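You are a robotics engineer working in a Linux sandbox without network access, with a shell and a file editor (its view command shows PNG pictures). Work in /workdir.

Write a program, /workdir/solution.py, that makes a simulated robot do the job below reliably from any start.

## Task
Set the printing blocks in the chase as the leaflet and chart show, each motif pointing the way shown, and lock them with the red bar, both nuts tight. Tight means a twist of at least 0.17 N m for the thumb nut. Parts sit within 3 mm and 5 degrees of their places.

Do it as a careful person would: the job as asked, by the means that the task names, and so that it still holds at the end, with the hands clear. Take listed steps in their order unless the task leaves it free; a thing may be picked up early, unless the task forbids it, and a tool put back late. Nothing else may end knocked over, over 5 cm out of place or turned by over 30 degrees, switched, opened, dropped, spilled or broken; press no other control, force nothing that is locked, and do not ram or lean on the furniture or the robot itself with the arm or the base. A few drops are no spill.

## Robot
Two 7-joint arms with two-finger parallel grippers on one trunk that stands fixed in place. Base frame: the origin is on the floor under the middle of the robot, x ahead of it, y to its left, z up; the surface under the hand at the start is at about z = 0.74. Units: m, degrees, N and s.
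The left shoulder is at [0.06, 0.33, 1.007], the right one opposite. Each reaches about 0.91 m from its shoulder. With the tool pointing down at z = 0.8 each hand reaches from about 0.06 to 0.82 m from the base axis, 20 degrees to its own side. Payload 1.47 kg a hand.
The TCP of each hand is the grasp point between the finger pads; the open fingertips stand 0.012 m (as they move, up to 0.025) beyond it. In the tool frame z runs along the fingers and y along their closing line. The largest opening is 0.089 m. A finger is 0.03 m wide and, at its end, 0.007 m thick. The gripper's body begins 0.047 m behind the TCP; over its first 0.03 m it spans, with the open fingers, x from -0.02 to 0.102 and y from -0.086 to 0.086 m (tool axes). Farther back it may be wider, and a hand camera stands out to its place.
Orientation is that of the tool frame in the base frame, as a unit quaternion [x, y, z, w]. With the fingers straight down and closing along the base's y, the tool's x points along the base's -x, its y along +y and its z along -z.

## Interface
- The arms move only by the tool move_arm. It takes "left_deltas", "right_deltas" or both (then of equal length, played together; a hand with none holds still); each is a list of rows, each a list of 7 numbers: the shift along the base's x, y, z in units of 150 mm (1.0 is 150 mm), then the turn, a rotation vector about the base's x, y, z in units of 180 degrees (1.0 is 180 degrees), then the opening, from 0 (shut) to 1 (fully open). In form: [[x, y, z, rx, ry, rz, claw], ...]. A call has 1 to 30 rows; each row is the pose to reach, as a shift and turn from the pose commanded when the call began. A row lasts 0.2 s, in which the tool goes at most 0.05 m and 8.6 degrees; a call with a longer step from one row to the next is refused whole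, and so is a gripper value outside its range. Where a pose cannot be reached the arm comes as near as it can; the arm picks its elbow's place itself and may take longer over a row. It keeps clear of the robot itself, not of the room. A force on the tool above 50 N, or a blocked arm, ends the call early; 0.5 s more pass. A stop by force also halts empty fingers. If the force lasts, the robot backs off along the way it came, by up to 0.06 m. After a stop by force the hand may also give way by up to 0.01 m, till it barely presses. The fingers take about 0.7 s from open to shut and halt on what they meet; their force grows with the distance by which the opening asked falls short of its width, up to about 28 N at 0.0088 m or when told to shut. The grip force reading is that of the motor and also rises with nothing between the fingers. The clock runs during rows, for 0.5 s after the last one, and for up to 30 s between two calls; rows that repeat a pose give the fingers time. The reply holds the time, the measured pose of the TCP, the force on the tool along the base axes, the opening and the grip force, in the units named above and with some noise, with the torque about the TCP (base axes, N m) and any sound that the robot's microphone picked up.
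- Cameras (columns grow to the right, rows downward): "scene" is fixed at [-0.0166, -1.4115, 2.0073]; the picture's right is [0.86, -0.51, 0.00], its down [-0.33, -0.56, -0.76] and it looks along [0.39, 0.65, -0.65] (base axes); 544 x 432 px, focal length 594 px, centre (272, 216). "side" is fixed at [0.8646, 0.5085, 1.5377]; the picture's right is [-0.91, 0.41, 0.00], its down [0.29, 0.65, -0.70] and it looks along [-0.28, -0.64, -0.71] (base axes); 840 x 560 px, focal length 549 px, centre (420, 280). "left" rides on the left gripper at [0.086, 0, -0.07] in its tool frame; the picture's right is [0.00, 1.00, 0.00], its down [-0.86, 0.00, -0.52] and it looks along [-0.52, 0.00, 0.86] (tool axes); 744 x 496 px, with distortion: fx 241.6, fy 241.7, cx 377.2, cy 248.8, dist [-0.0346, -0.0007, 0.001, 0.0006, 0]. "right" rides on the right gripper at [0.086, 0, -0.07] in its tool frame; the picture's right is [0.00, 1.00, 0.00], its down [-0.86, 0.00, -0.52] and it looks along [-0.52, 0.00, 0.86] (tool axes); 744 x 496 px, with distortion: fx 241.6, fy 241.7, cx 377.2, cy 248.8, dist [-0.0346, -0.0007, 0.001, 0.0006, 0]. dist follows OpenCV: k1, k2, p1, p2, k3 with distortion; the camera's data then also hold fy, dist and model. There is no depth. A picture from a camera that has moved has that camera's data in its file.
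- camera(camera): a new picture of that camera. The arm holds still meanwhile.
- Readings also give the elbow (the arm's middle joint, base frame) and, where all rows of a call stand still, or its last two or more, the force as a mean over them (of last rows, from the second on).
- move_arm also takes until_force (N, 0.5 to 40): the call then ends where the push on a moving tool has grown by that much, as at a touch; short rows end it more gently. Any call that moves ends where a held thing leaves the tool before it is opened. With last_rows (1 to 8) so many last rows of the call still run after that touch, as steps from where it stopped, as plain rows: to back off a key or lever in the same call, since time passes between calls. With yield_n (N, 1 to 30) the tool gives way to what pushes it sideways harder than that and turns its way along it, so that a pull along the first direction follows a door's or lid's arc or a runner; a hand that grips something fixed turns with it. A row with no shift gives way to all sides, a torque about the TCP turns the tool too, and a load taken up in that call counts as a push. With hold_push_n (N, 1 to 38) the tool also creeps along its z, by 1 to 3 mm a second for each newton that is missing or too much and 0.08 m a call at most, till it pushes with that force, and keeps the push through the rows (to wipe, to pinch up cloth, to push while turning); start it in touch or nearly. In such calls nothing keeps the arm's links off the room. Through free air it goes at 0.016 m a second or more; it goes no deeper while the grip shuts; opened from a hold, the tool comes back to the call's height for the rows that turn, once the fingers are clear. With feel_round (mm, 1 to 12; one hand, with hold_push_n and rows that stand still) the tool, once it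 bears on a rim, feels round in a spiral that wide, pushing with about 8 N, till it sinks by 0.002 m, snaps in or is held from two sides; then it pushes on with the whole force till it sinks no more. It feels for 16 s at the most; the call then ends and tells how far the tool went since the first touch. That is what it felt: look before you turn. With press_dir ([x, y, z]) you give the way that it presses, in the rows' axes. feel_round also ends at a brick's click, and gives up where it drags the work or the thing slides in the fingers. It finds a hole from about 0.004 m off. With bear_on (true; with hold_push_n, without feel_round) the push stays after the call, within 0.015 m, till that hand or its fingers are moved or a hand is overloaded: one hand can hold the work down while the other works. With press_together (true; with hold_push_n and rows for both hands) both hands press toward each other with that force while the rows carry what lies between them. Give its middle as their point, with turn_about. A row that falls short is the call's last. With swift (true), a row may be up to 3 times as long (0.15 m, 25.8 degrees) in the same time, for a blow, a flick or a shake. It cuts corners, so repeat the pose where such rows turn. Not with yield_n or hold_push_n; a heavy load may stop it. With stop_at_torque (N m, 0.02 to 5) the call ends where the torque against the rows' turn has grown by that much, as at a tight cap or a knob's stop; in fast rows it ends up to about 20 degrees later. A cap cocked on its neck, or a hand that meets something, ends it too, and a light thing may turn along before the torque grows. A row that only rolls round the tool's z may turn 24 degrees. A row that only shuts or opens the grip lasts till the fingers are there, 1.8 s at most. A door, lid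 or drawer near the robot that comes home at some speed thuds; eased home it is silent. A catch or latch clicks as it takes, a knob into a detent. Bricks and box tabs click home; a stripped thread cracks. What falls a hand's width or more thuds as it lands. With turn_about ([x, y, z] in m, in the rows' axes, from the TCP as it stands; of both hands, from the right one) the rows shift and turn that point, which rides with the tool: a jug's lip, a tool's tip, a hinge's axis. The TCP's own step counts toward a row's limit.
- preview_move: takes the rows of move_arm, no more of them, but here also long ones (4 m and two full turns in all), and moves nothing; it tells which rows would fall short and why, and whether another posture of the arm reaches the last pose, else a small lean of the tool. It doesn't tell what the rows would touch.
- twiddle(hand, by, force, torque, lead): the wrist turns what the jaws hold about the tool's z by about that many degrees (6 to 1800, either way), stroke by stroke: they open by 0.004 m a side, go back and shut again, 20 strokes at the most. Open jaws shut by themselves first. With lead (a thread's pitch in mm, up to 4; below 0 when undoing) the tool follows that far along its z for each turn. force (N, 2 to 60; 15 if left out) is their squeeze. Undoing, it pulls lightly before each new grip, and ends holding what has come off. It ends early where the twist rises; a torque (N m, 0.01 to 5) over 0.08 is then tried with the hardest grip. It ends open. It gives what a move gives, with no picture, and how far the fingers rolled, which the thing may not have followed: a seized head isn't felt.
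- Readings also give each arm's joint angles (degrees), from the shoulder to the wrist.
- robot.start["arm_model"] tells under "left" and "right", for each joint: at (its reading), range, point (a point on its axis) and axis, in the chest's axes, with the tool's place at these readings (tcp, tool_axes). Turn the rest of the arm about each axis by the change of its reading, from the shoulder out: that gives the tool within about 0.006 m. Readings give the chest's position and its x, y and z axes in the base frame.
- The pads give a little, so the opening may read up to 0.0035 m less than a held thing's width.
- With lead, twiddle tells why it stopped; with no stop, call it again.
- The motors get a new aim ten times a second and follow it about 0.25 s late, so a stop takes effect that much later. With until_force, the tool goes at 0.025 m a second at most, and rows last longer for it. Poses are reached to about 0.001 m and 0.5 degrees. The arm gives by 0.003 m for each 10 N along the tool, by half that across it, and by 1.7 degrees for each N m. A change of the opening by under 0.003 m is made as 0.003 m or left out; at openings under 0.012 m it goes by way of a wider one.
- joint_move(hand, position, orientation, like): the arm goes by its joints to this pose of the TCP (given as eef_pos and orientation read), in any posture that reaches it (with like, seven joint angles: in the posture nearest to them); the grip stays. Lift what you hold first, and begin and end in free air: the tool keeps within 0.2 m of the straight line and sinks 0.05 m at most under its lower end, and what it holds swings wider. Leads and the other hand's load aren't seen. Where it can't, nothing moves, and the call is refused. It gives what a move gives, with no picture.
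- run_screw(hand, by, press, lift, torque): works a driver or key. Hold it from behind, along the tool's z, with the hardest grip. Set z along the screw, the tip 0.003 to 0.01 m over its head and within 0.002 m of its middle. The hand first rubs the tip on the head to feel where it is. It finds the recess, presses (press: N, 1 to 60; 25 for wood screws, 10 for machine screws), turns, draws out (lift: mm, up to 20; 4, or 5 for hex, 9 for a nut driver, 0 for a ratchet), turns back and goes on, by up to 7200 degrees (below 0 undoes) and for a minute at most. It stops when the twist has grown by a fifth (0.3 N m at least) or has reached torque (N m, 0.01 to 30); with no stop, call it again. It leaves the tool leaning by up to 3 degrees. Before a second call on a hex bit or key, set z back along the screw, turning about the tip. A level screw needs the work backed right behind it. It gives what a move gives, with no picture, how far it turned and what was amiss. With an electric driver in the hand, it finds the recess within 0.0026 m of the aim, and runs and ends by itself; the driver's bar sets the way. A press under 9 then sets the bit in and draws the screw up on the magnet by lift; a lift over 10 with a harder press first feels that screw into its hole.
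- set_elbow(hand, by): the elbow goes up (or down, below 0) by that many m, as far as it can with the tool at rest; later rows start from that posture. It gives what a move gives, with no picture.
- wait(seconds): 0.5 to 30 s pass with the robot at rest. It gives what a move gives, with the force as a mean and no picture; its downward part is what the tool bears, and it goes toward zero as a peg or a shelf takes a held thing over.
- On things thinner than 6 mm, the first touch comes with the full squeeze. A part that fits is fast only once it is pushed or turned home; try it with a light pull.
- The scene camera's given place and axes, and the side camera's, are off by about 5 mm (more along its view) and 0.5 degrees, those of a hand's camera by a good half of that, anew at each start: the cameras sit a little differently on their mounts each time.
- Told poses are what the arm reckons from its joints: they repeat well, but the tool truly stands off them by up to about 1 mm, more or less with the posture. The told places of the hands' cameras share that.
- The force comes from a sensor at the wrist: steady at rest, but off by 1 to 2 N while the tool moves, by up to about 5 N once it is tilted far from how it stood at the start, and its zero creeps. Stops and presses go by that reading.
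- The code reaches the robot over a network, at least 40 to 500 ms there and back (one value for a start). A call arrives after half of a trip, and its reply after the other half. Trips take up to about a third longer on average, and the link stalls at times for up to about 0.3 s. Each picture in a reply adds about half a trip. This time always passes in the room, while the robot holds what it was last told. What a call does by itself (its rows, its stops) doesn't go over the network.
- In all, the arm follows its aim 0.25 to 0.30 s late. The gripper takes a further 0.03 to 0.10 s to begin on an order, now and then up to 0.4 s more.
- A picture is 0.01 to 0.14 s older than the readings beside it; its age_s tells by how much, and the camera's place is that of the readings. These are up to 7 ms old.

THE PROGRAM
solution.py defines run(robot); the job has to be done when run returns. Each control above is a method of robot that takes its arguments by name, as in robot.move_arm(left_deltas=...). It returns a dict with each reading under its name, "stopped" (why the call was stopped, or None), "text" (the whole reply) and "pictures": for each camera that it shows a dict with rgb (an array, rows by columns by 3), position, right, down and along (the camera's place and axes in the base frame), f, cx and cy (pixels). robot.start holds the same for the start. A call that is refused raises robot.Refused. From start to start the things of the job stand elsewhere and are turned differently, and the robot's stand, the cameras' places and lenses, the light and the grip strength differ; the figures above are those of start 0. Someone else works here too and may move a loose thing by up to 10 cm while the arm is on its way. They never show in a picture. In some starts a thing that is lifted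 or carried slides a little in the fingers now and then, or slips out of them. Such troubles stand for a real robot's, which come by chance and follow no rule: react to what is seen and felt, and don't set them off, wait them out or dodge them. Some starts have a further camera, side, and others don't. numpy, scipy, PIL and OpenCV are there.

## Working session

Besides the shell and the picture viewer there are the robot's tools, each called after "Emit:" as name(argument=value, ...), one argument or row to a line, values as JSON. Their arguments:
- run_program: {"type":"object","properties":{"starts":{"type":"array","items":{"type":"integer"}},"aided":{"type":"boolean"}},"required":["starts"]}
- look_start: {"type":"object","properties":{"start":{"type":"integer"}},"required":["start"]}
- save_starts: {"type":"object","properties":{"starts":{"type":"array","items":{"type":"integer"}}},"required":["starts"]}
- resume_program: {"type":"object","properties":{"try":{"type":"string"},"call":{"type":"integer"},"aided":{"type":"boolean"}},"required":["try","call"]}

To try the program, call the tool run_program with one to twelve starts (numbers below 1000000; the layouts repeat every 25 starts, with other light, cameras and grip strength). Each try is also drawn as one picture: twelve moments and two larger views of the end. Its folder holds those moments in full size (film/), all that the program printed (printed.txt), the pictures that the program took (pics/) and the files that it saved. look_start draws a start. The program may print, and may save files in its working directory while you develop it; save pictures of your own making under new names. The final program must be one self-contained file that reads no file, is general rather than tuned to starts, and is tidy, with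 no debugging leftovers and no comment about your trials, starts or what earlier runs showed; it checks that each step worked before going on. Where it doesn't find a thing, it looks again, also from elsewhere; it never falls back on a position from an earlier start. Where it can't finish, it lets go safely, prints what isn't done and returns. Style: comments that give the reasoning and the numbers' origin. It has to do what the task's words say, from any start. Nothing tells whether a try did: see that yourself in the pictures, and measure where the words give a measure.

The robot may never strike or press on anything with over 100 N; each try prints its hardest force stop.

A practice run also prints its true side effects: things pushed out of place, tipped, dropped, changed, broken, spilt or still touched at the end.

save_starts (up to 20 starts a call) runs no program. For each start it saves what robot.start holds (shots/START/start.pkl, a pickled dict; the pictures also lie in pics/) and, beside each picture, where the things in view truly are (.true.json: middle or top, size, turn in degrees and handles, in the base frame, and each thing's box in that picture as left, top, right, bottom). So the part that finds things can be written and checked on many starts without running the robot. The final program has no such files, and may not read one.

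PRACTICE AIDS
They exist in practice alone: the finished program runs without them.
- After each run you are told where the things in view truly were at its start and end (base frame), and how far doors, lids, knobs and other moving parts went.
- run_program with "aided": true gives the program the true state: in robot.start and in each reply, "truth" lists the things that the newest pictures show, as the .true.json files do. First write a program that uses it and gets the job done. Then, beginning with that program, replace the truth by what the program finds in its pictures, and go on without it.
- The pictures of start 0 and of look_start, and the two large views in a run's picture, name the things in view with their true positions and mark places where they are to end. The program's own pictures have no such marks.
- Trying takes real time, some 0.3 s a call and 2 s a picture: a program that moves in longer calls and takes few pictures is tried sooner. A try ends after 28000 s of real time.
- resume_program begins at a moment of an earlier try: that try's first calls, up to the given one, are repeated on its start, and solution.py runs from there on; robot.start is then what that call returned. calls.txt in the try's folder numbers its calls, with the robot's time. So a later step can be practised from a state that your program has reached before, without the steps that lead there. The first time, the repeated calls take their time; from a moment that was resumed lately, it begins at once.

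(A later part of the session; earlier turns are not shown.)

```bash
cd /workdir && cat src/5_job.py dev/log.py dev/common.py
```

```text
# ---------------------------------------------------------------------------------------------
# The job
# ---------------------------------------------------------------------------------------------
SURVEYS = (((0.37, 0.42), (0.62, 0.4), (0.62, 0.1), (0.37, 0.1)),
           ((0.3, 0.58), (0.52, 0.56), (0.7, 0.26), (0.48, 0.25), (0.54, 0.0), (0.3, 0.22)))
TIGHT = 0.25                # N m; half as much again as asked, for the friction in the reading


class Job:
    def __init__(self, robot):
        self.robot = robot
        self.hands = [Hand(robot, name) for name in ("left", "right")]
        self.hand = self.hands[0]       # the one at work; the other is parked
        self.table = None

    def use(self, hand):
        for other in self.hands:
            if other is not hand:
                other.park()
        self.hand = hand
        hand.unwind()

    # Finding things ---------------------------------------------------------------------------

    def overview(self, spots):
        """Pictures by both hands from 0.3 m up, the cameras looking nearly straight down."""
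        views = []
        for hand in sorted(self.hands, key=lambda hand: hand.parked):
            self.use(hand)
            hand.asked = FULL_OPENING
            own = []
            for x, y in spots:
                hand.travel(tool_pose((x, y * hand.side, TABLE + 0.2), 0, 25))
                own.append(hand.look())
            if not hand.calibrated:
                mount, score = calibrate(own)
                if score < 0.7:
                    raise Mishap(f"the {hand.name} camera could not be calibrated")
                hand.mount, hand.calibrated = mount, True
                for view in own:
                    view.set_mount(mount)
            views += own
        return views

    def begin(self):
        views = self.overview(SURVEYS[0])
        guess = matches(views, Thing("chase", pose(0.65, 0, TABLE)), 0.4, turn=30)[0]
        chase = fit(views, guess, (), leeway((5, 5, 0), (0, 0, 3)), (6, 4, 2.5, 1.5, 1.5))
        self.table = Table(self.hands, chase, find_boards(views, chase.T[0, 3] + 0.05))
        self.take_stock(views)
        corners = transform(chase.T, chase.shape.edges[:, 0])
        self.table.area = Delaunay([*corners[:, :2], *(part.T[:2, 3] for part in self.table.loose)])

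    def take_stock(self, views):
        """List the loose parts. If one is missing, look again from other places."""
        if not self.table.find_loose(views):
            self.table.find_loose(views + self.overview(SURVEYS[1]))

    def survey(self):
        self.take_stock(self.overview(SURVEYS[0]))

    def see_chase(self, view, held=()):
        """The chase as this picture has it, which takes out what the arm is off by here."""
        chase = fit([view], self.table.chase, [*self.table.placed, *held],
                    leeway((1, 1, 0.7), (0.1, 0.1, 0.2)), (6, 4, 2.5, 1.5, 1.5))
        return chase if chase.score > 0.3 else self.table.chase

    # Handling ---------------------------------------------------------------------------------

    def pick(self, part, grip):
        """Look at the part from close by and grip it. False if it isn't as it was planned for."""
        hand = self.hand
        hand.asked = grip.width + 2 * FINGER_GAP
        hand.travel(raised(part.T @ grip.T, HOVER))
        before = part.T
        self.table.find_again(part, hand.look())
        if apart(before, part.T) > 6 * MM or self.table.grip_cost(hand, grip, part.T, part) == np.inf:
            return False
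        tool = part.T @ grip.T
        hand.move(raised(tool, 26 * MM))
        if hand.feel(tool, 6, step=4 * MM):
            raise Mishap(f"the fingers met something beside the {part.kind}")
        hand.set_opening(0.0)
        self.check_grip(grip)
        return True

    def check_grip(self, grip):
        if abs(self.hand.opening - grip.width) > 3.5 * MM:
            raise Mishap("the part isn't in the fingers as it should be")

    def bring(self, part, grip, drop):
        """Carry the part over `drop`. Returns a picture from there and the grip as it now is."""
        hand = self.hand
        hand.travel(raised(drop @ grip.T, HOVER))
        self.check_grip(grip)
        view = hand.look()
        # Few edges show between the fingers, so the part is taken to be as it was gripped unless
        # they say otherwise. It can slide and turn only in the plane of the pads.
        guess = Thing(part.kind, hand.T @ inv(grip.T))
        closing = abs(grip.T[:3, 1])
        held = fit([view], guess, (), leeway((0.6, 0.6, 0.3), (0.3, 0.3, 0.3)), (5, 3, 1.5, 1.5))
        slid = fit([view], guess, (), leeway(3 - 2.5 * closing, 0.5 + 3 * closing), (14, 10, 6, 4, 2.5, 1.5, 1.5))
        if slid.score > held.score + 0.25:
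            held = slid
        return view, held, grip._replace(T=inv(held.T) @ hand.T)

    def lower(self, seat, offsets=((0, 0),)):
        """Lower the held part till the tool is at `seat`; where it meets a rim, try beside."""
        hand = self.hand
        for x, y in offsets:
            tool = shifted(seat, (x * MM, y * MM, 0))
            hand.move(raised(tool, min(hand.aim[2, 3] - tool[2, 3], 28 * MM)))
            hand.feel(raised(tool, -2 * MM), 8)
            if hand.T[2, 3] - seat[2, 3] < 2.5 * MM:
                return True
            hand.move(raised(hand.aim, 5 * MM))
        return False

    def let_go(self, grip):
        hand = self.hand
        hand.set_opening(grip.width + 2 * FINGER_GAP)
        hand.move(raised(hand.aim, HOVER))

    def set_down(self, part, grip, spot):
        _, _, grip = self.bring(part, grip, spot)
        if not self.lower(spot @ grip.T):
            raise Mishap("something lies where the part was to be set down")
        self.let_go(grip)
        part.T = spot

    def put_in(self, part, grip, drop, place):
        """Put the held part in at its place, by way of `drop`."""
        hand, table = self.hand, self.table
        view, held, grip = self.bring(part, grip, drop)
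        chase = self.see_chase(view, [held])
        drop = chase.T @ inv(table.chase.T) @ drop
        if place.kind == "nut":
            drop = raised(drop, NUT_TRAVEL)
        # The chamfers take up 1.2 mm, so steps of 1.8 mm miss nothing.
        offsets = [(0, y) for y in (0, 1.8, -1.8, 3.6, -3.6)]
        if place.kind in ("bar", "nut"):
            offsets = [(0, 0), (1.5, 0), (-1.5, 0), (0, 1.5), (0, -1.5), *itertools.product((1.8, -1.8), repeat=2)]
        if not self.lower(drop @ grip.T, offsets):
            raise Mishap(f"{place.name} doesn't go in")
        short = apart(drop, chase.T @ place.T)
        if 3 * MM < short < 10 * MM:
            hand.move(raised(hand.aim, 1.5 * MM))       # take the push off the floor
            hand.feel(shifted(hand.aim, (short + 2 * MM) * chase.T[:3, 0]), 8, step=1.5 * MM)
        self.check_grip(grip)
        part.T = table.chase.T @ inv(chase.T) @ drop
        if short > 3 * MM:
            part.T = shifted(part.T, (hand.T @ inv(grip.T) - drop)[:3, 3] @ chase.T[:3, 0] * chase.T[:3, 0])
        self.let_go(grip)

    def offset(self, part, place):
        """Look at a part that was put in. Returns its pose as seen from its place."""
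        view = self.hand.look()
        chase = self.see_chase(view, [part])
        correction = chase.T @ inv(self.table.chase.T)
        guess = Thing(part.kind, correction @ part.T)
        seen = fit([view], guess, [chase, *self.table.placed], leeway((2, 2, 0.2), (0, 0, 1)), (6, 4, 2.5, 1.5, 1.5))
        if seen.score < 0.35:
            raise Mishap(f"{place.name} isn't where it was let go")
        part.T = inv(correction) @ seen.T
        return inv(chase.T @ pose(*place.T[:3, 3])) @ seen.T

    def push_home(self, part, place):
        """Push a part up its lane with the shut fingers, 3 mm over the floor."""
        hand, table = self.hand, self.table
        behind = (10 if part.kind == "spacer" else 20) * MM + 15 * MM
        short = apart(part.T, table.chase.T @ place.T)
        ways = []
        for aside, lean in itertools.product((0, -6 * MM, 6 * MM), (0, 5, 10, 15, 20)):
            height = (3 + 15 * np.sin(np.radians(lean))) * MM
            end = (table.chase.T @ pose(*place.T[:3, 3]) @ tool_pose((2 * MM - behind, aside, height), 0, lean)
                   @ pose(z=-tip_reach(0)))
            start = shifted(end, -(short + 7 * MM) * table.chase.T[:3, 0])
            ways.append((hand.strain(end) + table.pose_cost(hand, start, 0, part) + lean / 10 + abs(aside) / MM, start, end))
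        cost, start, end = min(ways, key=lambda way: way[0])
        if cost == np.inf:
            raise Mishap(f"no room to push {place.name}")
        hand.asked = 0.0
        hand.travel(raised(start, HOVER))
        hand.move(raised(start, 26 * MM))
        if hand.feel(start, 6, step=4 * MM):
            raise Mishap(f"the fingers met something behind {place.name}")
        hand.feel(end, 8)
        hand.move(shifted(hand.aim, -5 * MM * table.chase.T[:3, 0]))
        part.T = table.chase.T @ pose(*place.T[:3, 3], yaw_of(inv(table.chase.T) @ part.T))
        hand.move(raised(hand.aim, HOVER + 10 * MM))

    def tighten(self, nut, place):
        """Run the nut down its stud (1 mm a turn) till the twist reaches TIGHT."""
        hand = self.hand
        stud = self.see_chase(hand.look(), [nut]).T @ place.T
        # The fingertips stay 4.5 mm over the nut's foot, so that they never rub on the bar.
        height = NUT_TRAVEL + 4.5 * MM + tip_reach(25 * MM)
        tool = tool_pose(raised(stud, height)[:3, 3], hand.bearing(stud))
        hand.travel(raised(tool, 20 * MM))
        if hand.feel(tool, 6):
            raise Mishap(f"the fingers met something beside {place.name}")
        for _ in range(5):
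            reply = hand.command(self.robot.twiddle, by=1800, lead=1.0, torque=TIGHT)
            if "twist" in (reply["stopped"] or ""):
                break
        hand.asked = 25 * MM + 2 * FINGER_GAP + 4 * MM
        hand.move(raised(hand.aim, HOVER))
        nut.T = self.table.chase.T @ place.T

    def fill(self, place):
        """One try at a place. Returns whether it is filled; a try may only bring a part nearer."""
        move, direct = self.table.next_move(place)
        part = move.part
        self.use(move.hand)
        if not self.pick(part, move.grip):
            return False
        if not direct:
            self.set_down(part, move.grip, move.drop)
            return False
        self.put_in(part, move.grip, move.drop, place)
        if place.kind == "nut":
            self.tighten(part, place)
        for _ in range(3):
            x, y, z = self.offset(part, place)[:3, 3] / MM
            if abs(y) > 2.5 or abs(z) > 3:
                break
            if x > -2:
                self.table.loose.remove(part)
                self.table.placed.append(part)
                return True
            if place.kind not in ("bar", "nut"):
                self.push_home(part, place)
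        raise Mishap(f"{place.name} doesn't sit in its place")

    def recover(self):
        hand = self.hand
        hand.set_opening(max(hand.opening + 2 * FINGER_GAP, hand.asked))
        hand.move(raised(hand.aim, HOVER))
        self.survey()

    def do(self):
        self.begin()
        for place in leaflet():
            for _ in range(8):
                try:
                    if self.fill(place):
                        break
                except Mishap as mishap:
                    print(f"{place.name}: {mishap}")
                    self.recover()
            else:
                print("not done:", place.name)
                break
        self.hand.park()


def run(robot):
    Job(robot).do()


# ======================= development logging (not part of the final program) ==================
import pickle as _pk, time as _time, traceback as _tb
_log = open('log.txt', 'w', buffering=1)
_n = dict(shot=0, call=0)
def L(*a): print(*a, file=_log)
def _p(T): return '(%.1f %.1f %.1f y%.1f t%.1f)' % (*(T[:3, 3] * 1000), yaw_of(T), tilt_of(T))
_look = Hand.look
def _logged_look(self):
    v = _look(self)
    pic = dict(right=v.told[:3,0], down=v.told[:3,1], along=v.told[:3,2], position=v.told[:3,3],
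               f=v.focal[0], fy=v.focal[1], cx=v.centre[0], cy=v.centre[1], dist=v.dist)
    with open('shots.pkl', 'ab') as f:
        _pk.dump(dict(h=self.name, pic=pic, call=_n['call'], tool=self.T, opening=self.opening, mount=self.mount.copy(), table=self.table_colour), f)
    v.number = _n['shot']; _n['shot'] += 1
    L('      [shot', v.number, self.name, 'call', _n['call'], ']')
    return v
Hand.look = _logged_look
class _Spy:
    def __init__(self, robot): self._r = robot; self.start = robot.start; self.Refused = robot.Refused
    def __getattr__(self, name):
        f = getattr(self._r, name)
        def g(**k):
            reply = f(**k); _n['call'] += 1
            if name != 'camera':
                h = k.get('hand') or ('left' if 'left_deltas' in k else 'right')
                extra = [l for l in reply['text'].split('\n') if l.strip() and not any(x in l for x in ('_eef','_ori','_ft_','_open','_grip','_joint','_elbow','chest','clock','joints allow','_mean'))]
                q = Rotation.from_quat(reply[h + '_orientation']).as_matrix()
                L('      .%d %.0fs %s %s' % (_n['call'], reply['clock'], name[:4], h[0]), np.round(np.array(reply[h + '_eef_pos']) * 1000, 1), 'h%.1f' % np.degrees(np.arctan2(q[1,0], q[0,0])),
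                  'o%.1f' % (reply[h + '_opening'] * 1000), 'F', reply[h + '_ft_force'], 'tz%.3f' % reply[h + '_ft_torque'][2], np.round(reply[h + '_joint angles']).astype(int), 'e%.2f' % reply[h + '_elbow'][2],
                  'uf' if 'until_force' in k else '', ' | '.join(extra)[:300])
            return reply
        return g
_fit = fit
def fit(views, thing, *a, **k):
    r = _fit(views, thing, *a, **k)
    if len(views) < 8 or thing.kind == 'chase':
        d = inv(thing.T) @ r.T
        L('      fit', thing.kind, [getattr(v, 'number', -1) for v in views], 'pre %.2f score %.2f' % (thing.score, r.score), _p(r.T), 'd', np.round(d[:3, 3] * 1000, 1), np.round(np.degrees(Rotation.from_matrix(d[:3, :3]).as_rotvec()), 1))
        with open('fits.pkl', 'ab') as f:
            _pk.dump(dict(shots=[getattr(v, 'number', -1) for v in views], kind=thing.kind, T0=thing.T, T=r.T, score=r.score), f)
    return r
def _trace(cls, name, show=None):
    f = getattr(cls, name)
    def g(self, *a, **k):
        t = _time.process_time()
        if cls is Job: L(' ', name, *[x.name if isinstance(x, (Place, Hand)) else x.kind + _p(x.T) if isinstance(x, Thing) else '' for x in a])
        try: r = f(self, *a, **k)
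        except Mishap as e:
            L('  !!', name, 'Mishap:', e); raise
        if show: L('   =', name, show(self, r, *a), '%.1fs' % (_time.process_time() - t))
        return r
    setattr(cls, name, g)
for _m in [m for m in vars(Job) if m[0] != '_' and m not in ('offset', 'find_chase', 'check_grip', 'use', 'see_chase', 'let_go', 'do')]: _trace(Job, _m)
_trace(Job, 'offset', lambda s, r, *a: _p(r))
_cal = calibrate
def calibrate(v):
    m, sc = _cal(v); L('   calibrate', np.round(m[:3, 3] * 1000, 1), '%.2f' % sc); return m, sc
_trace(Table, 'find_loose', lambda s, r, *a: str(r) + ' ' + ' '.join('%s(%.0f,%.0f,%.0f)%.2f' % (p.kind[:2], *p.T[:3, 3] * 1000, p.score) for p in s.loose))
_trace(Table, 'next_move', lambda s, r, *a: 'direct %s cost %.1f %s %s%s lean %.0f width %.0f drop %s' % (r[1], r[0].cost, r[0].hand.name, r[0].part.kind, _p(r[0].part.T), 180 - tilt_of(r[0].grip.T), r[0].grip.width * 1000, _p(r[0].drop)))
_print = print
def print(*a, **k):
    _print(*a, **k)
    if 'file' not in k: _print('PRINT', *a, file=_log)
_run = run
def run(robot):
    try: _run(_Spy(robot))
    except BaseException:
        L(_tb.format_exc()); raise
import pickle, glob, json, os, sys, numpy as np, cv2
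def load_src(*names):
    g={}
    for f in sorted(glob.glob('/workdir/src/*.py')):
        if not names or os.path.basename(f)[0] in names:
            exec(compile(open(f).read(), f, 'exec'), g)
    return g
def shots(path):
    out=[]
    with open(os.path.join('/workdir/runs',path,'shots.pkl'),'rb') as f:
        while True:
            try: out.append(pickle.load(f))
            except EOFError: return out
def truth(s):
    th={}
    for f in glob.glob(f'/workdir/shots/{s%25}/pics/*.true.json'):
        for t in json.load(open(f))['things']: th[(t['name'],tuple(t['centre']))]=t
    return list(th.values())
def sheet(imgs, cols, name):
    h=max(i.shape[0] for i in imgs); w=max(i.shape[1] for i in imgs)
    rows=(len(imgs)+cols-1)//cols
    out=np.zeros((rows*h,cols*w,3),np.uint8)
    for k,i in enumerate(imgs):
        if i.ndim==2: i=np.dstack([i]*3)
        out[k//cols*h:k//cols*h+i.shape[0], k%cols*w:k%cols*w+i.shape[1]]=np.clip(i,0,255)
    cv2.imwrite(name,out[...,::-1])
def pickles(path,name):
    out=[]
    with open(os.path.join('/workdir/runs',path,name),'rb') as f:
        while True:
            try: out.append(pickle.load(f))
            except EOFError: return out
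def load_views(G,path):
    out=[]
    files=sorted((f for f in glob.glob(f'/workdir/runs/{path}/pics/*.png') if '/000_' not in f),key=lambda f:int(os.path.basename(f).split('_')[0]))
    for x in shots(path):
        if 'rgb' not in x['pic']:
            f=files[len(out)]; assert x['h'] in f
            x['pic']['rgb']=cv2.imread(f)[...,::-1]
        v=G['View'](x['pic'],x['tool'],x['opening'],x['mount'],x['table']); v.h=x['h']; v.mount=x['mount']; v.number=len(out)
        out.append(v)
    return out
def overlay(G,v,things,zoom=3,pad=25,others=(),box=None):
    im=cv2.resize(v.rgb.astype(np.uint8),None,fx=zoom,fy=zoom,interpolation=cv2.INTER_CUBIC)
    alluv=[]
    for t in things:
        p,uv,n,k=v.find_edges(t,others,2.5)
        m=v.project(G['transform'](t.T,p)) if len(p) else np.zeros((0,2))
        for a,b in zip(m,uv):
            cv2.circle(im,tuple(np.round((a+.5)*zoom-.5).astype(int).tolist()),1,(255,0,0),-1)
            cv2.circle(im,tuple(np.round((b+.5)*zoom-.5).astype(int).tolist()),1,(0,255,255),-1)
        alluv.append(v.project(G['transform'](t.T,t.shape.edges[:,0])))
    a=np.vstack(alluv); lo=np.maximum(a.min(0)-pad,0).astype(int)*zoom; hi=(a.max(0)+pad).astype(int)*zoom
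    if box: lo=np.array(box[:2])*zoom; hi=np.array(box[2:])*zoom
    return im[lo[1]:hi[1],lo[0]:hi[0]]
```

```bash
cd /workdir && ls runs backup && tail -60 runs/009_start0/log.txt | cut -c1-220; echo ------; tail -50 runs/009_start28/log.txt | cut -c1-220
```

```text
backup:
src_001

runs:
003_start0
004_start0
005_start0
006_start0
007_start15
007_start16
007_start18
007_start6
008_start0
009_start0
009_start28
  recover
      .55 142s move l [ 612.4 -136.7  830.1] h-89.8 o28.1 F [0.2, -0.1, 0.7] tz0.000 [175 -84 -95  69 -71  65 -29] e1.03  
      .56 143s move l [ 612.7 -135.3  860.6] h-89.8 o28.1 F [0.0, -0.3, 0.9] tz0.010 [175 -82 -93  68 -70  68 -29] e1.04  left hand out of reach, approached as far as the arm can: row 3 (row 3: joint 1 at its end (1 is a
  !! recover Mishap: the arm fell short
Traceback (most recent call last):
  File "solution.py", line 1142, in do
    if self.fill(place):
       ~~~~~~~~~^^^^^^^
  File "solution.py", line 1203, in g
    try: r = f(self, *a, **k)
             ~^^^^^^^^^^^^^^^
  File "solution.py", line 1116, in fill
    self.put_in(part, move.grip, move.drop, place)
    ~~~~~~~~~~~^^^^^^^^^^^^^^^^^^^^^^^^^^^^^^^^^^^
  File "solution.py", line 1203, in g
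    try: r = f(self, *a, **k)
             ~^^^^^^^^^^^^^^^
  File "solution.py", line 1030, in put_in
    view, held, grip = self.bring(part, grip, drop)
                       ~~~~~~~~~~^^^^^^^^^^^^^^^^^^
  File "solution.py", line 1203, in g
    try: r = f(self, *a, **k)
             ~^^^^^^^^^^^^^^^
  File "solution.py", line 990, in bring
    hand.travel(raised(drop @ grip.T, HOVER))
    ~~~~~~~~~~~^^^^^^^^^^^^^^^^^^^^^^^^^^^^^^
  File "solution.py", line 665, in travel
    self.follow(path(self.aim, up, 0.02) + path(up, a, 0.04) + path(a, b, 0.04, yaw)
    ~~~~~~~~~~~^^^^^^^^^^^^^^^^^^^^^^^^^^^^^^^^^^^^^^^^^^^^^^^^^^^^^^^^^^^^^^^^^^^^^
  File "solution.py", line 643, in follow
    raise Mishap(stopped)
<run_path>.Mishap: the arm fell short

During handling of the above exception, another exception occurred:

Traceback (most recent call last):
  File "solution.py", line 1222, in run
    try: _run(_Spy(robot))
         ~~~~^^^^^^^^^^^^^
  File "solution.py", line 1154, in run
    Job(robot).do()
    ~~~~~~~~~~~~~^^
  File "solution.py", line 1146, in do
    self.recover()
    ~~~~~~~~~~~~^^
  File "solution.py", line 1203, in g
    try: r = f(self, *a, **k)
             ~^^^^^^^^^^^^^^^
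  File "solution.py", line 1134, in recover
    hand.move(raised(hand.aim, HOVER))
    ~~~~~~~~~^^^^^^^^^^^^^^^^^^^^^^^^^
  File "solution.py", line 646, in move
    self.follow(path(self.aim, target, 0.02))
    ~~~~~~~~~~~^^^^^^^^^^^^^^^^^^^^^^^^^^^^^^
  File "solution.py", line 643, in follow
    raise Mishap(stopped)
<run_path>.Mishap: the arm fell short

------
Traceback (most recent call last):
  File "solution.py", line 1142, in do
    if self.fill(place):
       ~~~~~~~~~^^^^^^^
  File "solution.py", line 1203, in g
    try: r = f(self, *a, **k)
             ~^^^^^^^^^^^^^^^
  File "solution.py", line 1111, in fill
    if not self.pick(part, move.grip):
           ~~~~~~~~~^^^^^^^^^^^^^^^^^
  File "solution.py", line 1203, in g
    try: r = f(self, *a, **k)
             ~^^^^^^^^^^^^^^^
  File "solution.py", line 970, in pick
    hand.travel(raised(part.T @ grip.T, HOVER))
    ~~~~~~~~~~~^^^^^^^^^^^^^^^^^^^^^^^^^^^^^^^^
  File "solution.py", line 665, in travel
    self.follow(path(self.aim, up, 0.02) + path(up, a, 0.04) + path(a, b, 0.04, yaw)
    ~~~~~~~~~~~^^^^^^^^^^^^^^^^^^^^^^^^^^^^^^^^^^^^^^^^^^^^^^^^^^^^^^^^^^^^^^^^^^^^^
  File "solution.py", line 643, in follow
    raise Mishap(stopped)
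<run_path>.Mishap: the arm fell short

During handling of the above exception, another exception occurred:

Traceback (most recent call last):
  File "solution.py", line 1222, in run
    try: _run(_Spy(robot))
         ~~~~^^^^^^^^^^^^^
  File "solution.py", line 1154, in run
    Job(robot).do()
    ~~~~~~~~~~~~~^^
  File "solution.py", line 1146, in do
    self.recover()
    ~~~~~~~~~~~~^^
  File "solution.py", line 1203, in g
    try: r = f(self, *a, **k)
             ~^^^^^^^^^^^^^^^
  File "solution.py", line 1134, in recover
    hand.move(raised(hand.aim, HOVER))
    ~~~~~~~~~^^^^^^^^^^^^^^^^^^^^^^^^^
  File "solution.py", line 646, in move
    self.follow(path(self.aim, target, 0.02))
    ~~~~~~~~~~~^^^^^^^^^^^^^^^^^^^^^^^^^^^^^^
  File "solution.py", line 643, in follow
    raise Mishap(stopped)
<run_path>.Mishap: the arm fell short
```

View /workdir/start0/pics/000_side.png

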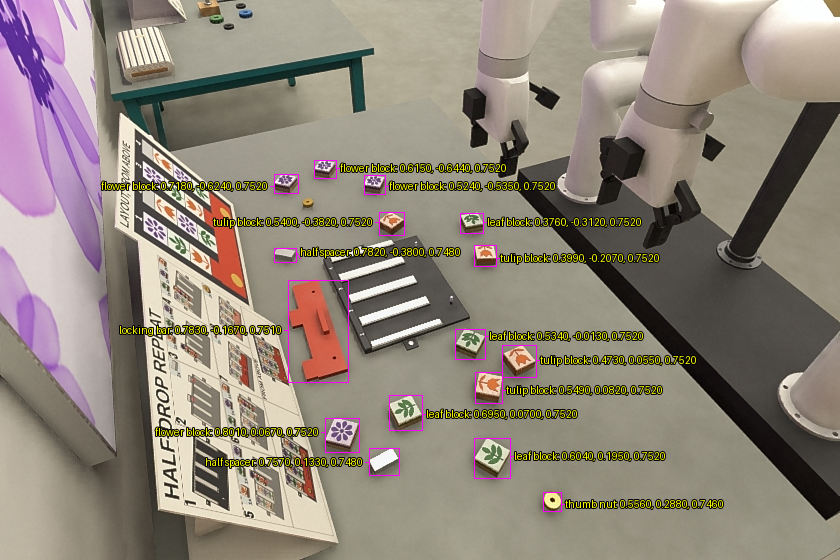

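```bash
cd /workdir && grep -v "^      fit\|\[shot" runs/009_start0/log.txt | head -100 | cut -c1-170
```

```text
  begin
  overview 
      .1 5s move r [ 346.  -415.3 1008.9] h38.4 o88.8 F [-0.2, 0.0, 0.0] tz0.000 [ 25 -43 -31 141 -22  79 -33] e1.25  
      .2 8s move r [ 300.  -550.3 1000.3] h-39.9 o88.8 F [0.1, 0.0, -0.1] tz0.000 [  0 -37 -34 138 -20  75  17] e1.27  
      .3 12s move l [371.8 351.2 970.8] h-38.9 o88.8 F [0.3, -0.4, -0.3] tz0.010 [  5 -45 -16 157   4  54 -49] e1.25  
      .4 15s move l [369.8 419.4 940.2] h-0.2 o88.8 F [0.2, -0.2, -0.7] tz0.020 [-13 -48  -8 168   3  35 -22] e1.24  
      .6 18s move l [620.2 400.  939.3] h-0.2 o88.8 F [0.3, -0.2, -0.6] tz0.010 [ -3   6  -4 125   8  25 -14] e1.29  
      .8 21s move l [619.7 100.3 939.9] h-0.2 o88.8 F [0.6, -0.2, -0.8] tz0.010 [ 21  14   4 113 -21  32  40] e1.28  
      .10 25s move l [370.4 100.2 939.9] h-0.2 o88.8 F [0.4, -0.1, -0.6] tz0.010 [ 30 -27  12 154 -20  35  56] e1.29  
   calibrate [3.1 3.2 2.9] 1.00
      .12 29s move l [ 299.7  549.7 1000.5] h40.0 o88.8 F [0.0, -0.1, 0.1] tz0.000 [  7 -40 -39 138 -25  77  21] e1.26  
      .13 32s move r [ 369.8 -419.7  940.2] h-0.0 o88.8 F [-0.2, 0.0, 0.1] tz0.000 [ 10 -54 -34 167 -30  40   2] e1.22  
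      .15 35s move r [ 620.5 -400.3  939.6] h-0.0 o88.8 F [-0.2, 0.2, 0.2] tz-0.020 [ 41   9 -50 124  21  27 -24] e1.29  
      .17 38s move r [620.2 -99.8 940.2] h-0.2 o88.8 F [0.1, 0.1, 0.0] tz-0.020 [ 70  20 -49 113   8  31  20] e1.27  
      .19 42s move r [ 369.9 -100.2  940. ] h0.2 o88.8 F [0.0, 0.1, 0.2] tz-0.010 [ 83 -32 -37 151 -52  50  80] e1.28  
   calibrate [ 2.9  2.8 -2.1] 1.00
  take_stock 
   = find_loose True fl(719,-623,740)0.81 le(696,70,743)0.74 le(378,-311,739)0.74 tu(550,82,742)0.74 nu(690,-531,739)0.71 tu(475,56,741)0.70 le(605,195,742)0.67 le(535,-1
  fill the spacer of column 2
   = next_move direct True cost 5.8 left spacer(757.7 132.8 741.6 y-83.8 t0.0) lean 25 width 20 drop (646.1 -167.2 748.0 y180.0 t0.0) 0.1s
      .21 60s move r [ 299.5 -549.9 1000. ] h-40.0 o88.8 F [0.1, -0.2, 0.0] tz0.010 [ 43 -71 -52 134 -50 101  47] e1.13  
  pick spacer(757.7 132.8 741.6 y-83.8 t0.0) 
      .22 65s move l [756.1 132.2 829.2] h6.4 o28.1 F [0.6, -0.1, -0.6] tz0.020 [ 26  45 -11  84  -6  29  31] e1.18  
      .23 66s move l [755.8 132.4 818.4] h6.3 o28.1 F [0.2, -0.1, -0.5] tz0.000 [ 26  46 -11  84  -6  28  31] e1.17  
  fill the spacer of column 2
   = next_move direct True cost 5.4 left spacer(803.1 168.8 741.4 y-83.8 t0.0) lean 25 width 20 drop (646.1 -167.2 748.0 y180.0 t0.0) 0.1s
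  pick spacer(803.1 168.8 741.4 y-83.8 t0.0) 
      .25 69s move l [801.8 168.6 818.4] h6.4 o28.1 F [0.5, 0.0, -0.4] tz0.000 [20 53 -9 72 -4 32 25] e1.14  
  !! pick Mishap: the spacer isn't where it was
  !! fill Mishap: the spacer isn't where it was
PRINT the spacer of column 2: the spacer isn't where it was
  recover
      .27 70s move l [801.6 168.6 818.2] h6.4 o35.9 F [0.4, 0.0, -0.5] tz0.010 [20 53 -9 72 -4 32 25] e1.14  
      .28 71s move l [801.7 168.6 863.7] h6.4 o35.9 F [0.6, -0.2, -0.7] tz0.010 [20 49 -9 71 -4 37 24] e1.16  
  survey
  overview 
      .29 76s move l [369.9 419.1 939.6] h-0.2 o88.3 F [0.5, -0.1, -0.5] tz0.000 [  1 -50 -24 168 -18  37  -7] e1.23  
      .31 79s move l [619.9 399.8 940. ] h0.0 o88.3 F [0.4, -0.2, -0.6] tz0.020 [ 23   6 -31 124  15  26 -19] e1.29  
      .33 83s move l [620.1 100.3 939.9] h0.0 o88.3 F [0.3, -0.2, -0.4] tz0.010 [ 48  15 -25 113  -8  31  31] e1.28  
      .35 86s move l [370.3 100.5 939.6] h0.0 o88.3 F [0.5, -0.4, -0.3] tz0.030 [ 57 -27 -14 152 -37  41  70] e1.29  
      .37 90s move l [ 299.4  550.4 1000.4] h40.1 o88.3 F [-0.2, -0.2, 0.1] tz0.000 [ 28 -55 -50 136 -39  88  36] e1.20  
      .38 93s move r [ 370.1 -419.6  940.2] h0.2 o88.8 F [-0.1, 0.2, 0.0] tz-0.030 [ 46 -90 -57 162 -71  79  31] e1.03  
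      .40 96s move r [ 620.  -399.8  939. ] h-0.3 o88.8 F [0.0, 0.3, 0.2] tz-0.030 [ 97 -70 -80 118 -84  69  40] e1.12  
      .42 100s move r [620.2 -99.8 939.8] h-0.1 o88.8 F [0.1, 0.0, 0.2] tz-0.020 [139 -60 -88 107 -84  74  70] e1.15  
      .44 103s move r [ 369.6 -100.6  939.7] h-0.1 o88.8 F [0.1, 0.1, 0.1] tz-0.030 [117 -59 -58 148 -74  80  94] e1.18  
  take_stock 
   = find_loose True fl(719,-621,740)0.78 le(377,-311,740)0.73 nu(691,-530,739)0.64 le(606,193,740)0.63 tu(400,-206,741)0.63 fl(615,-642,739)0.61 tu(549,82,743)0.57 tu(54
  fill the spacer of column 2
   = next_move direct True cost 5.7 left spacer(820.6 182.0 740.8 y-81.4 t0.0) lean 25 width 20 drop (646.1 -167.2 748.0 y180.0 t0.0) 0.1s
      .46 122s move r [ 299.6 -549.5 1000.2] h-39.7 o88.8 F [-0.1, 0.1, 0.0] tz0.000 [ 62 -93 -47 131 -61 123  60] e1.03  
  pick spacer(820.6 182.0 740.8 y-81.4 t0.0) 
      .47 128s move l [819.5 182.5 830.5] h8.8 o28.4 F [0.0, -0.1, -0.5] tz0.000 [ 170  -64 -136   60  -62   52   49] e1.10  
      .48 129s move l [818.6 181.8 818. ] h8.2 o28.4 F [0.3, -0.1, -0.6] tz0.010 [ 170  -65 -136   61  -63   50   50] e1.09  
      .50 131s move l [818.6 182.3 798.2] h7.7 o28.4 F [0.2, -0.4, -0.7] tz0.030 [ 170  -67 -137   61  -64   48   50] e1.09  
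      .51 133s move l [819.7 183.2 773. ] h7.8 o28.4 F [0.5, 0.1, -0.6] tz0.000 [ 170  -70 -138   60  -66   47   51] e1.07 uf 
      .52 134s move l [819.7 183.1 773.4] h8.0 o20.0 F [0.4, -0.2, 0.0] tz0.010 [ 170  -70 -137   60  -66   47   50] e1.07  
  put_in spacer(820.8 183.1 740.7 y-82.0 t0.0)   the spacer of column 2
  bring spacer(820.8 183.1 740.7 y-82.0 t0.0)  
      .53 138s move l [528.2 -35.7 830.5] h-82.6 o20.0 F [0.1, -0.4, 0.3] tz-0.010 [ 151  -61 -107  110  -59   41  -15] e1.14  
      .54 140s move l [ 612.6 -136.5  829.8] h-89.8 o20.0 F [-0.1, 0.0, 0.2] tz0.010 [175 -84 -95  69 -71  65 -29] e1.03  left hand out of reach, approached as far as the
  !! bring Mishap: the arm fell short
  !! put_in Mishap: the arm fell short
  !! fill Mishap: the arm fell short
PRINT the spacer of column 2: the arm fell short
  recover
      .55 142s move l [ 612.4 -136.7  830.1] h-89.8 o28.1 F [0.2, -0.1, 0.7] tz0.000 [175 -84 -95  69 -71  65 -29] e1.03  
      .56 143s move l [ 612.7 -135.3  860.6] h-89.8 o28.1 F [0.0, -0.3, 0.9] tz0.010 [175 -82 -93  68 -70  68 -29] e1.04  left hand out of reach, approached as far as the
  !! recover Mishap: the arm fell short
Traceback (most recent call last):
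  File "solution.py", line 1142, in do
    if self.fill(place):
       ~~~~~~~~~^^^^^^^
  File "solution.py", line 1203, in g
    try: r = f(self, *a, **k)
             ~^^^^^^^^^^^^^^^
  File "solution.py", line 1116, in fill
    self.put_in(part, move.grip, move.drop, place)
    ~~~~~~~~~~~^^^^^^^^^^^^^^^^^^^^^^^^^^^^^^^^^^^
  File "solution.py", line 1203, in g
    try: r = f(self, *a, **k)
             ~^^^^^^^^^^^^^^^
  File "solution.py", line 1030, in put_in
    view, held, grip = self.bring(part, grip, drop)
                       ~~~~~~~~~~^^^^^^^^^^^^^^^^^^
  File "solution.py", line 1203, in g
    try: r = f(self, *a, **k)
             ~^^^^^^^^^^^^^^^
  File "solution.py", line 990, in bring
    hand.travel(raised(drop @ grip.T, HOVER))
    ~~~~~~~~~~~^^^^^^^^^^^^^^^^^^^^^^^^^^^^^^
  File "solution.py", line 665, in travel
    self.follow(path(self.aim, up, 0.02) + path(up, a, 0.04) + path(a, b, 0.04, yaw)
    ~~~~~~~~~~~^^^^^^^^^^^^^^^^^^^^^^^^^^^^^^^^^^^^^^^^^^^^^^^^^^^^^^^^^^^^^^^^^^^^^
  File "solution.py", line 643, in follow
    raise Mishap(stopped)
<run_path>.Mishap: the arm fell short

During handling of the above exception, another exception occurred:
```

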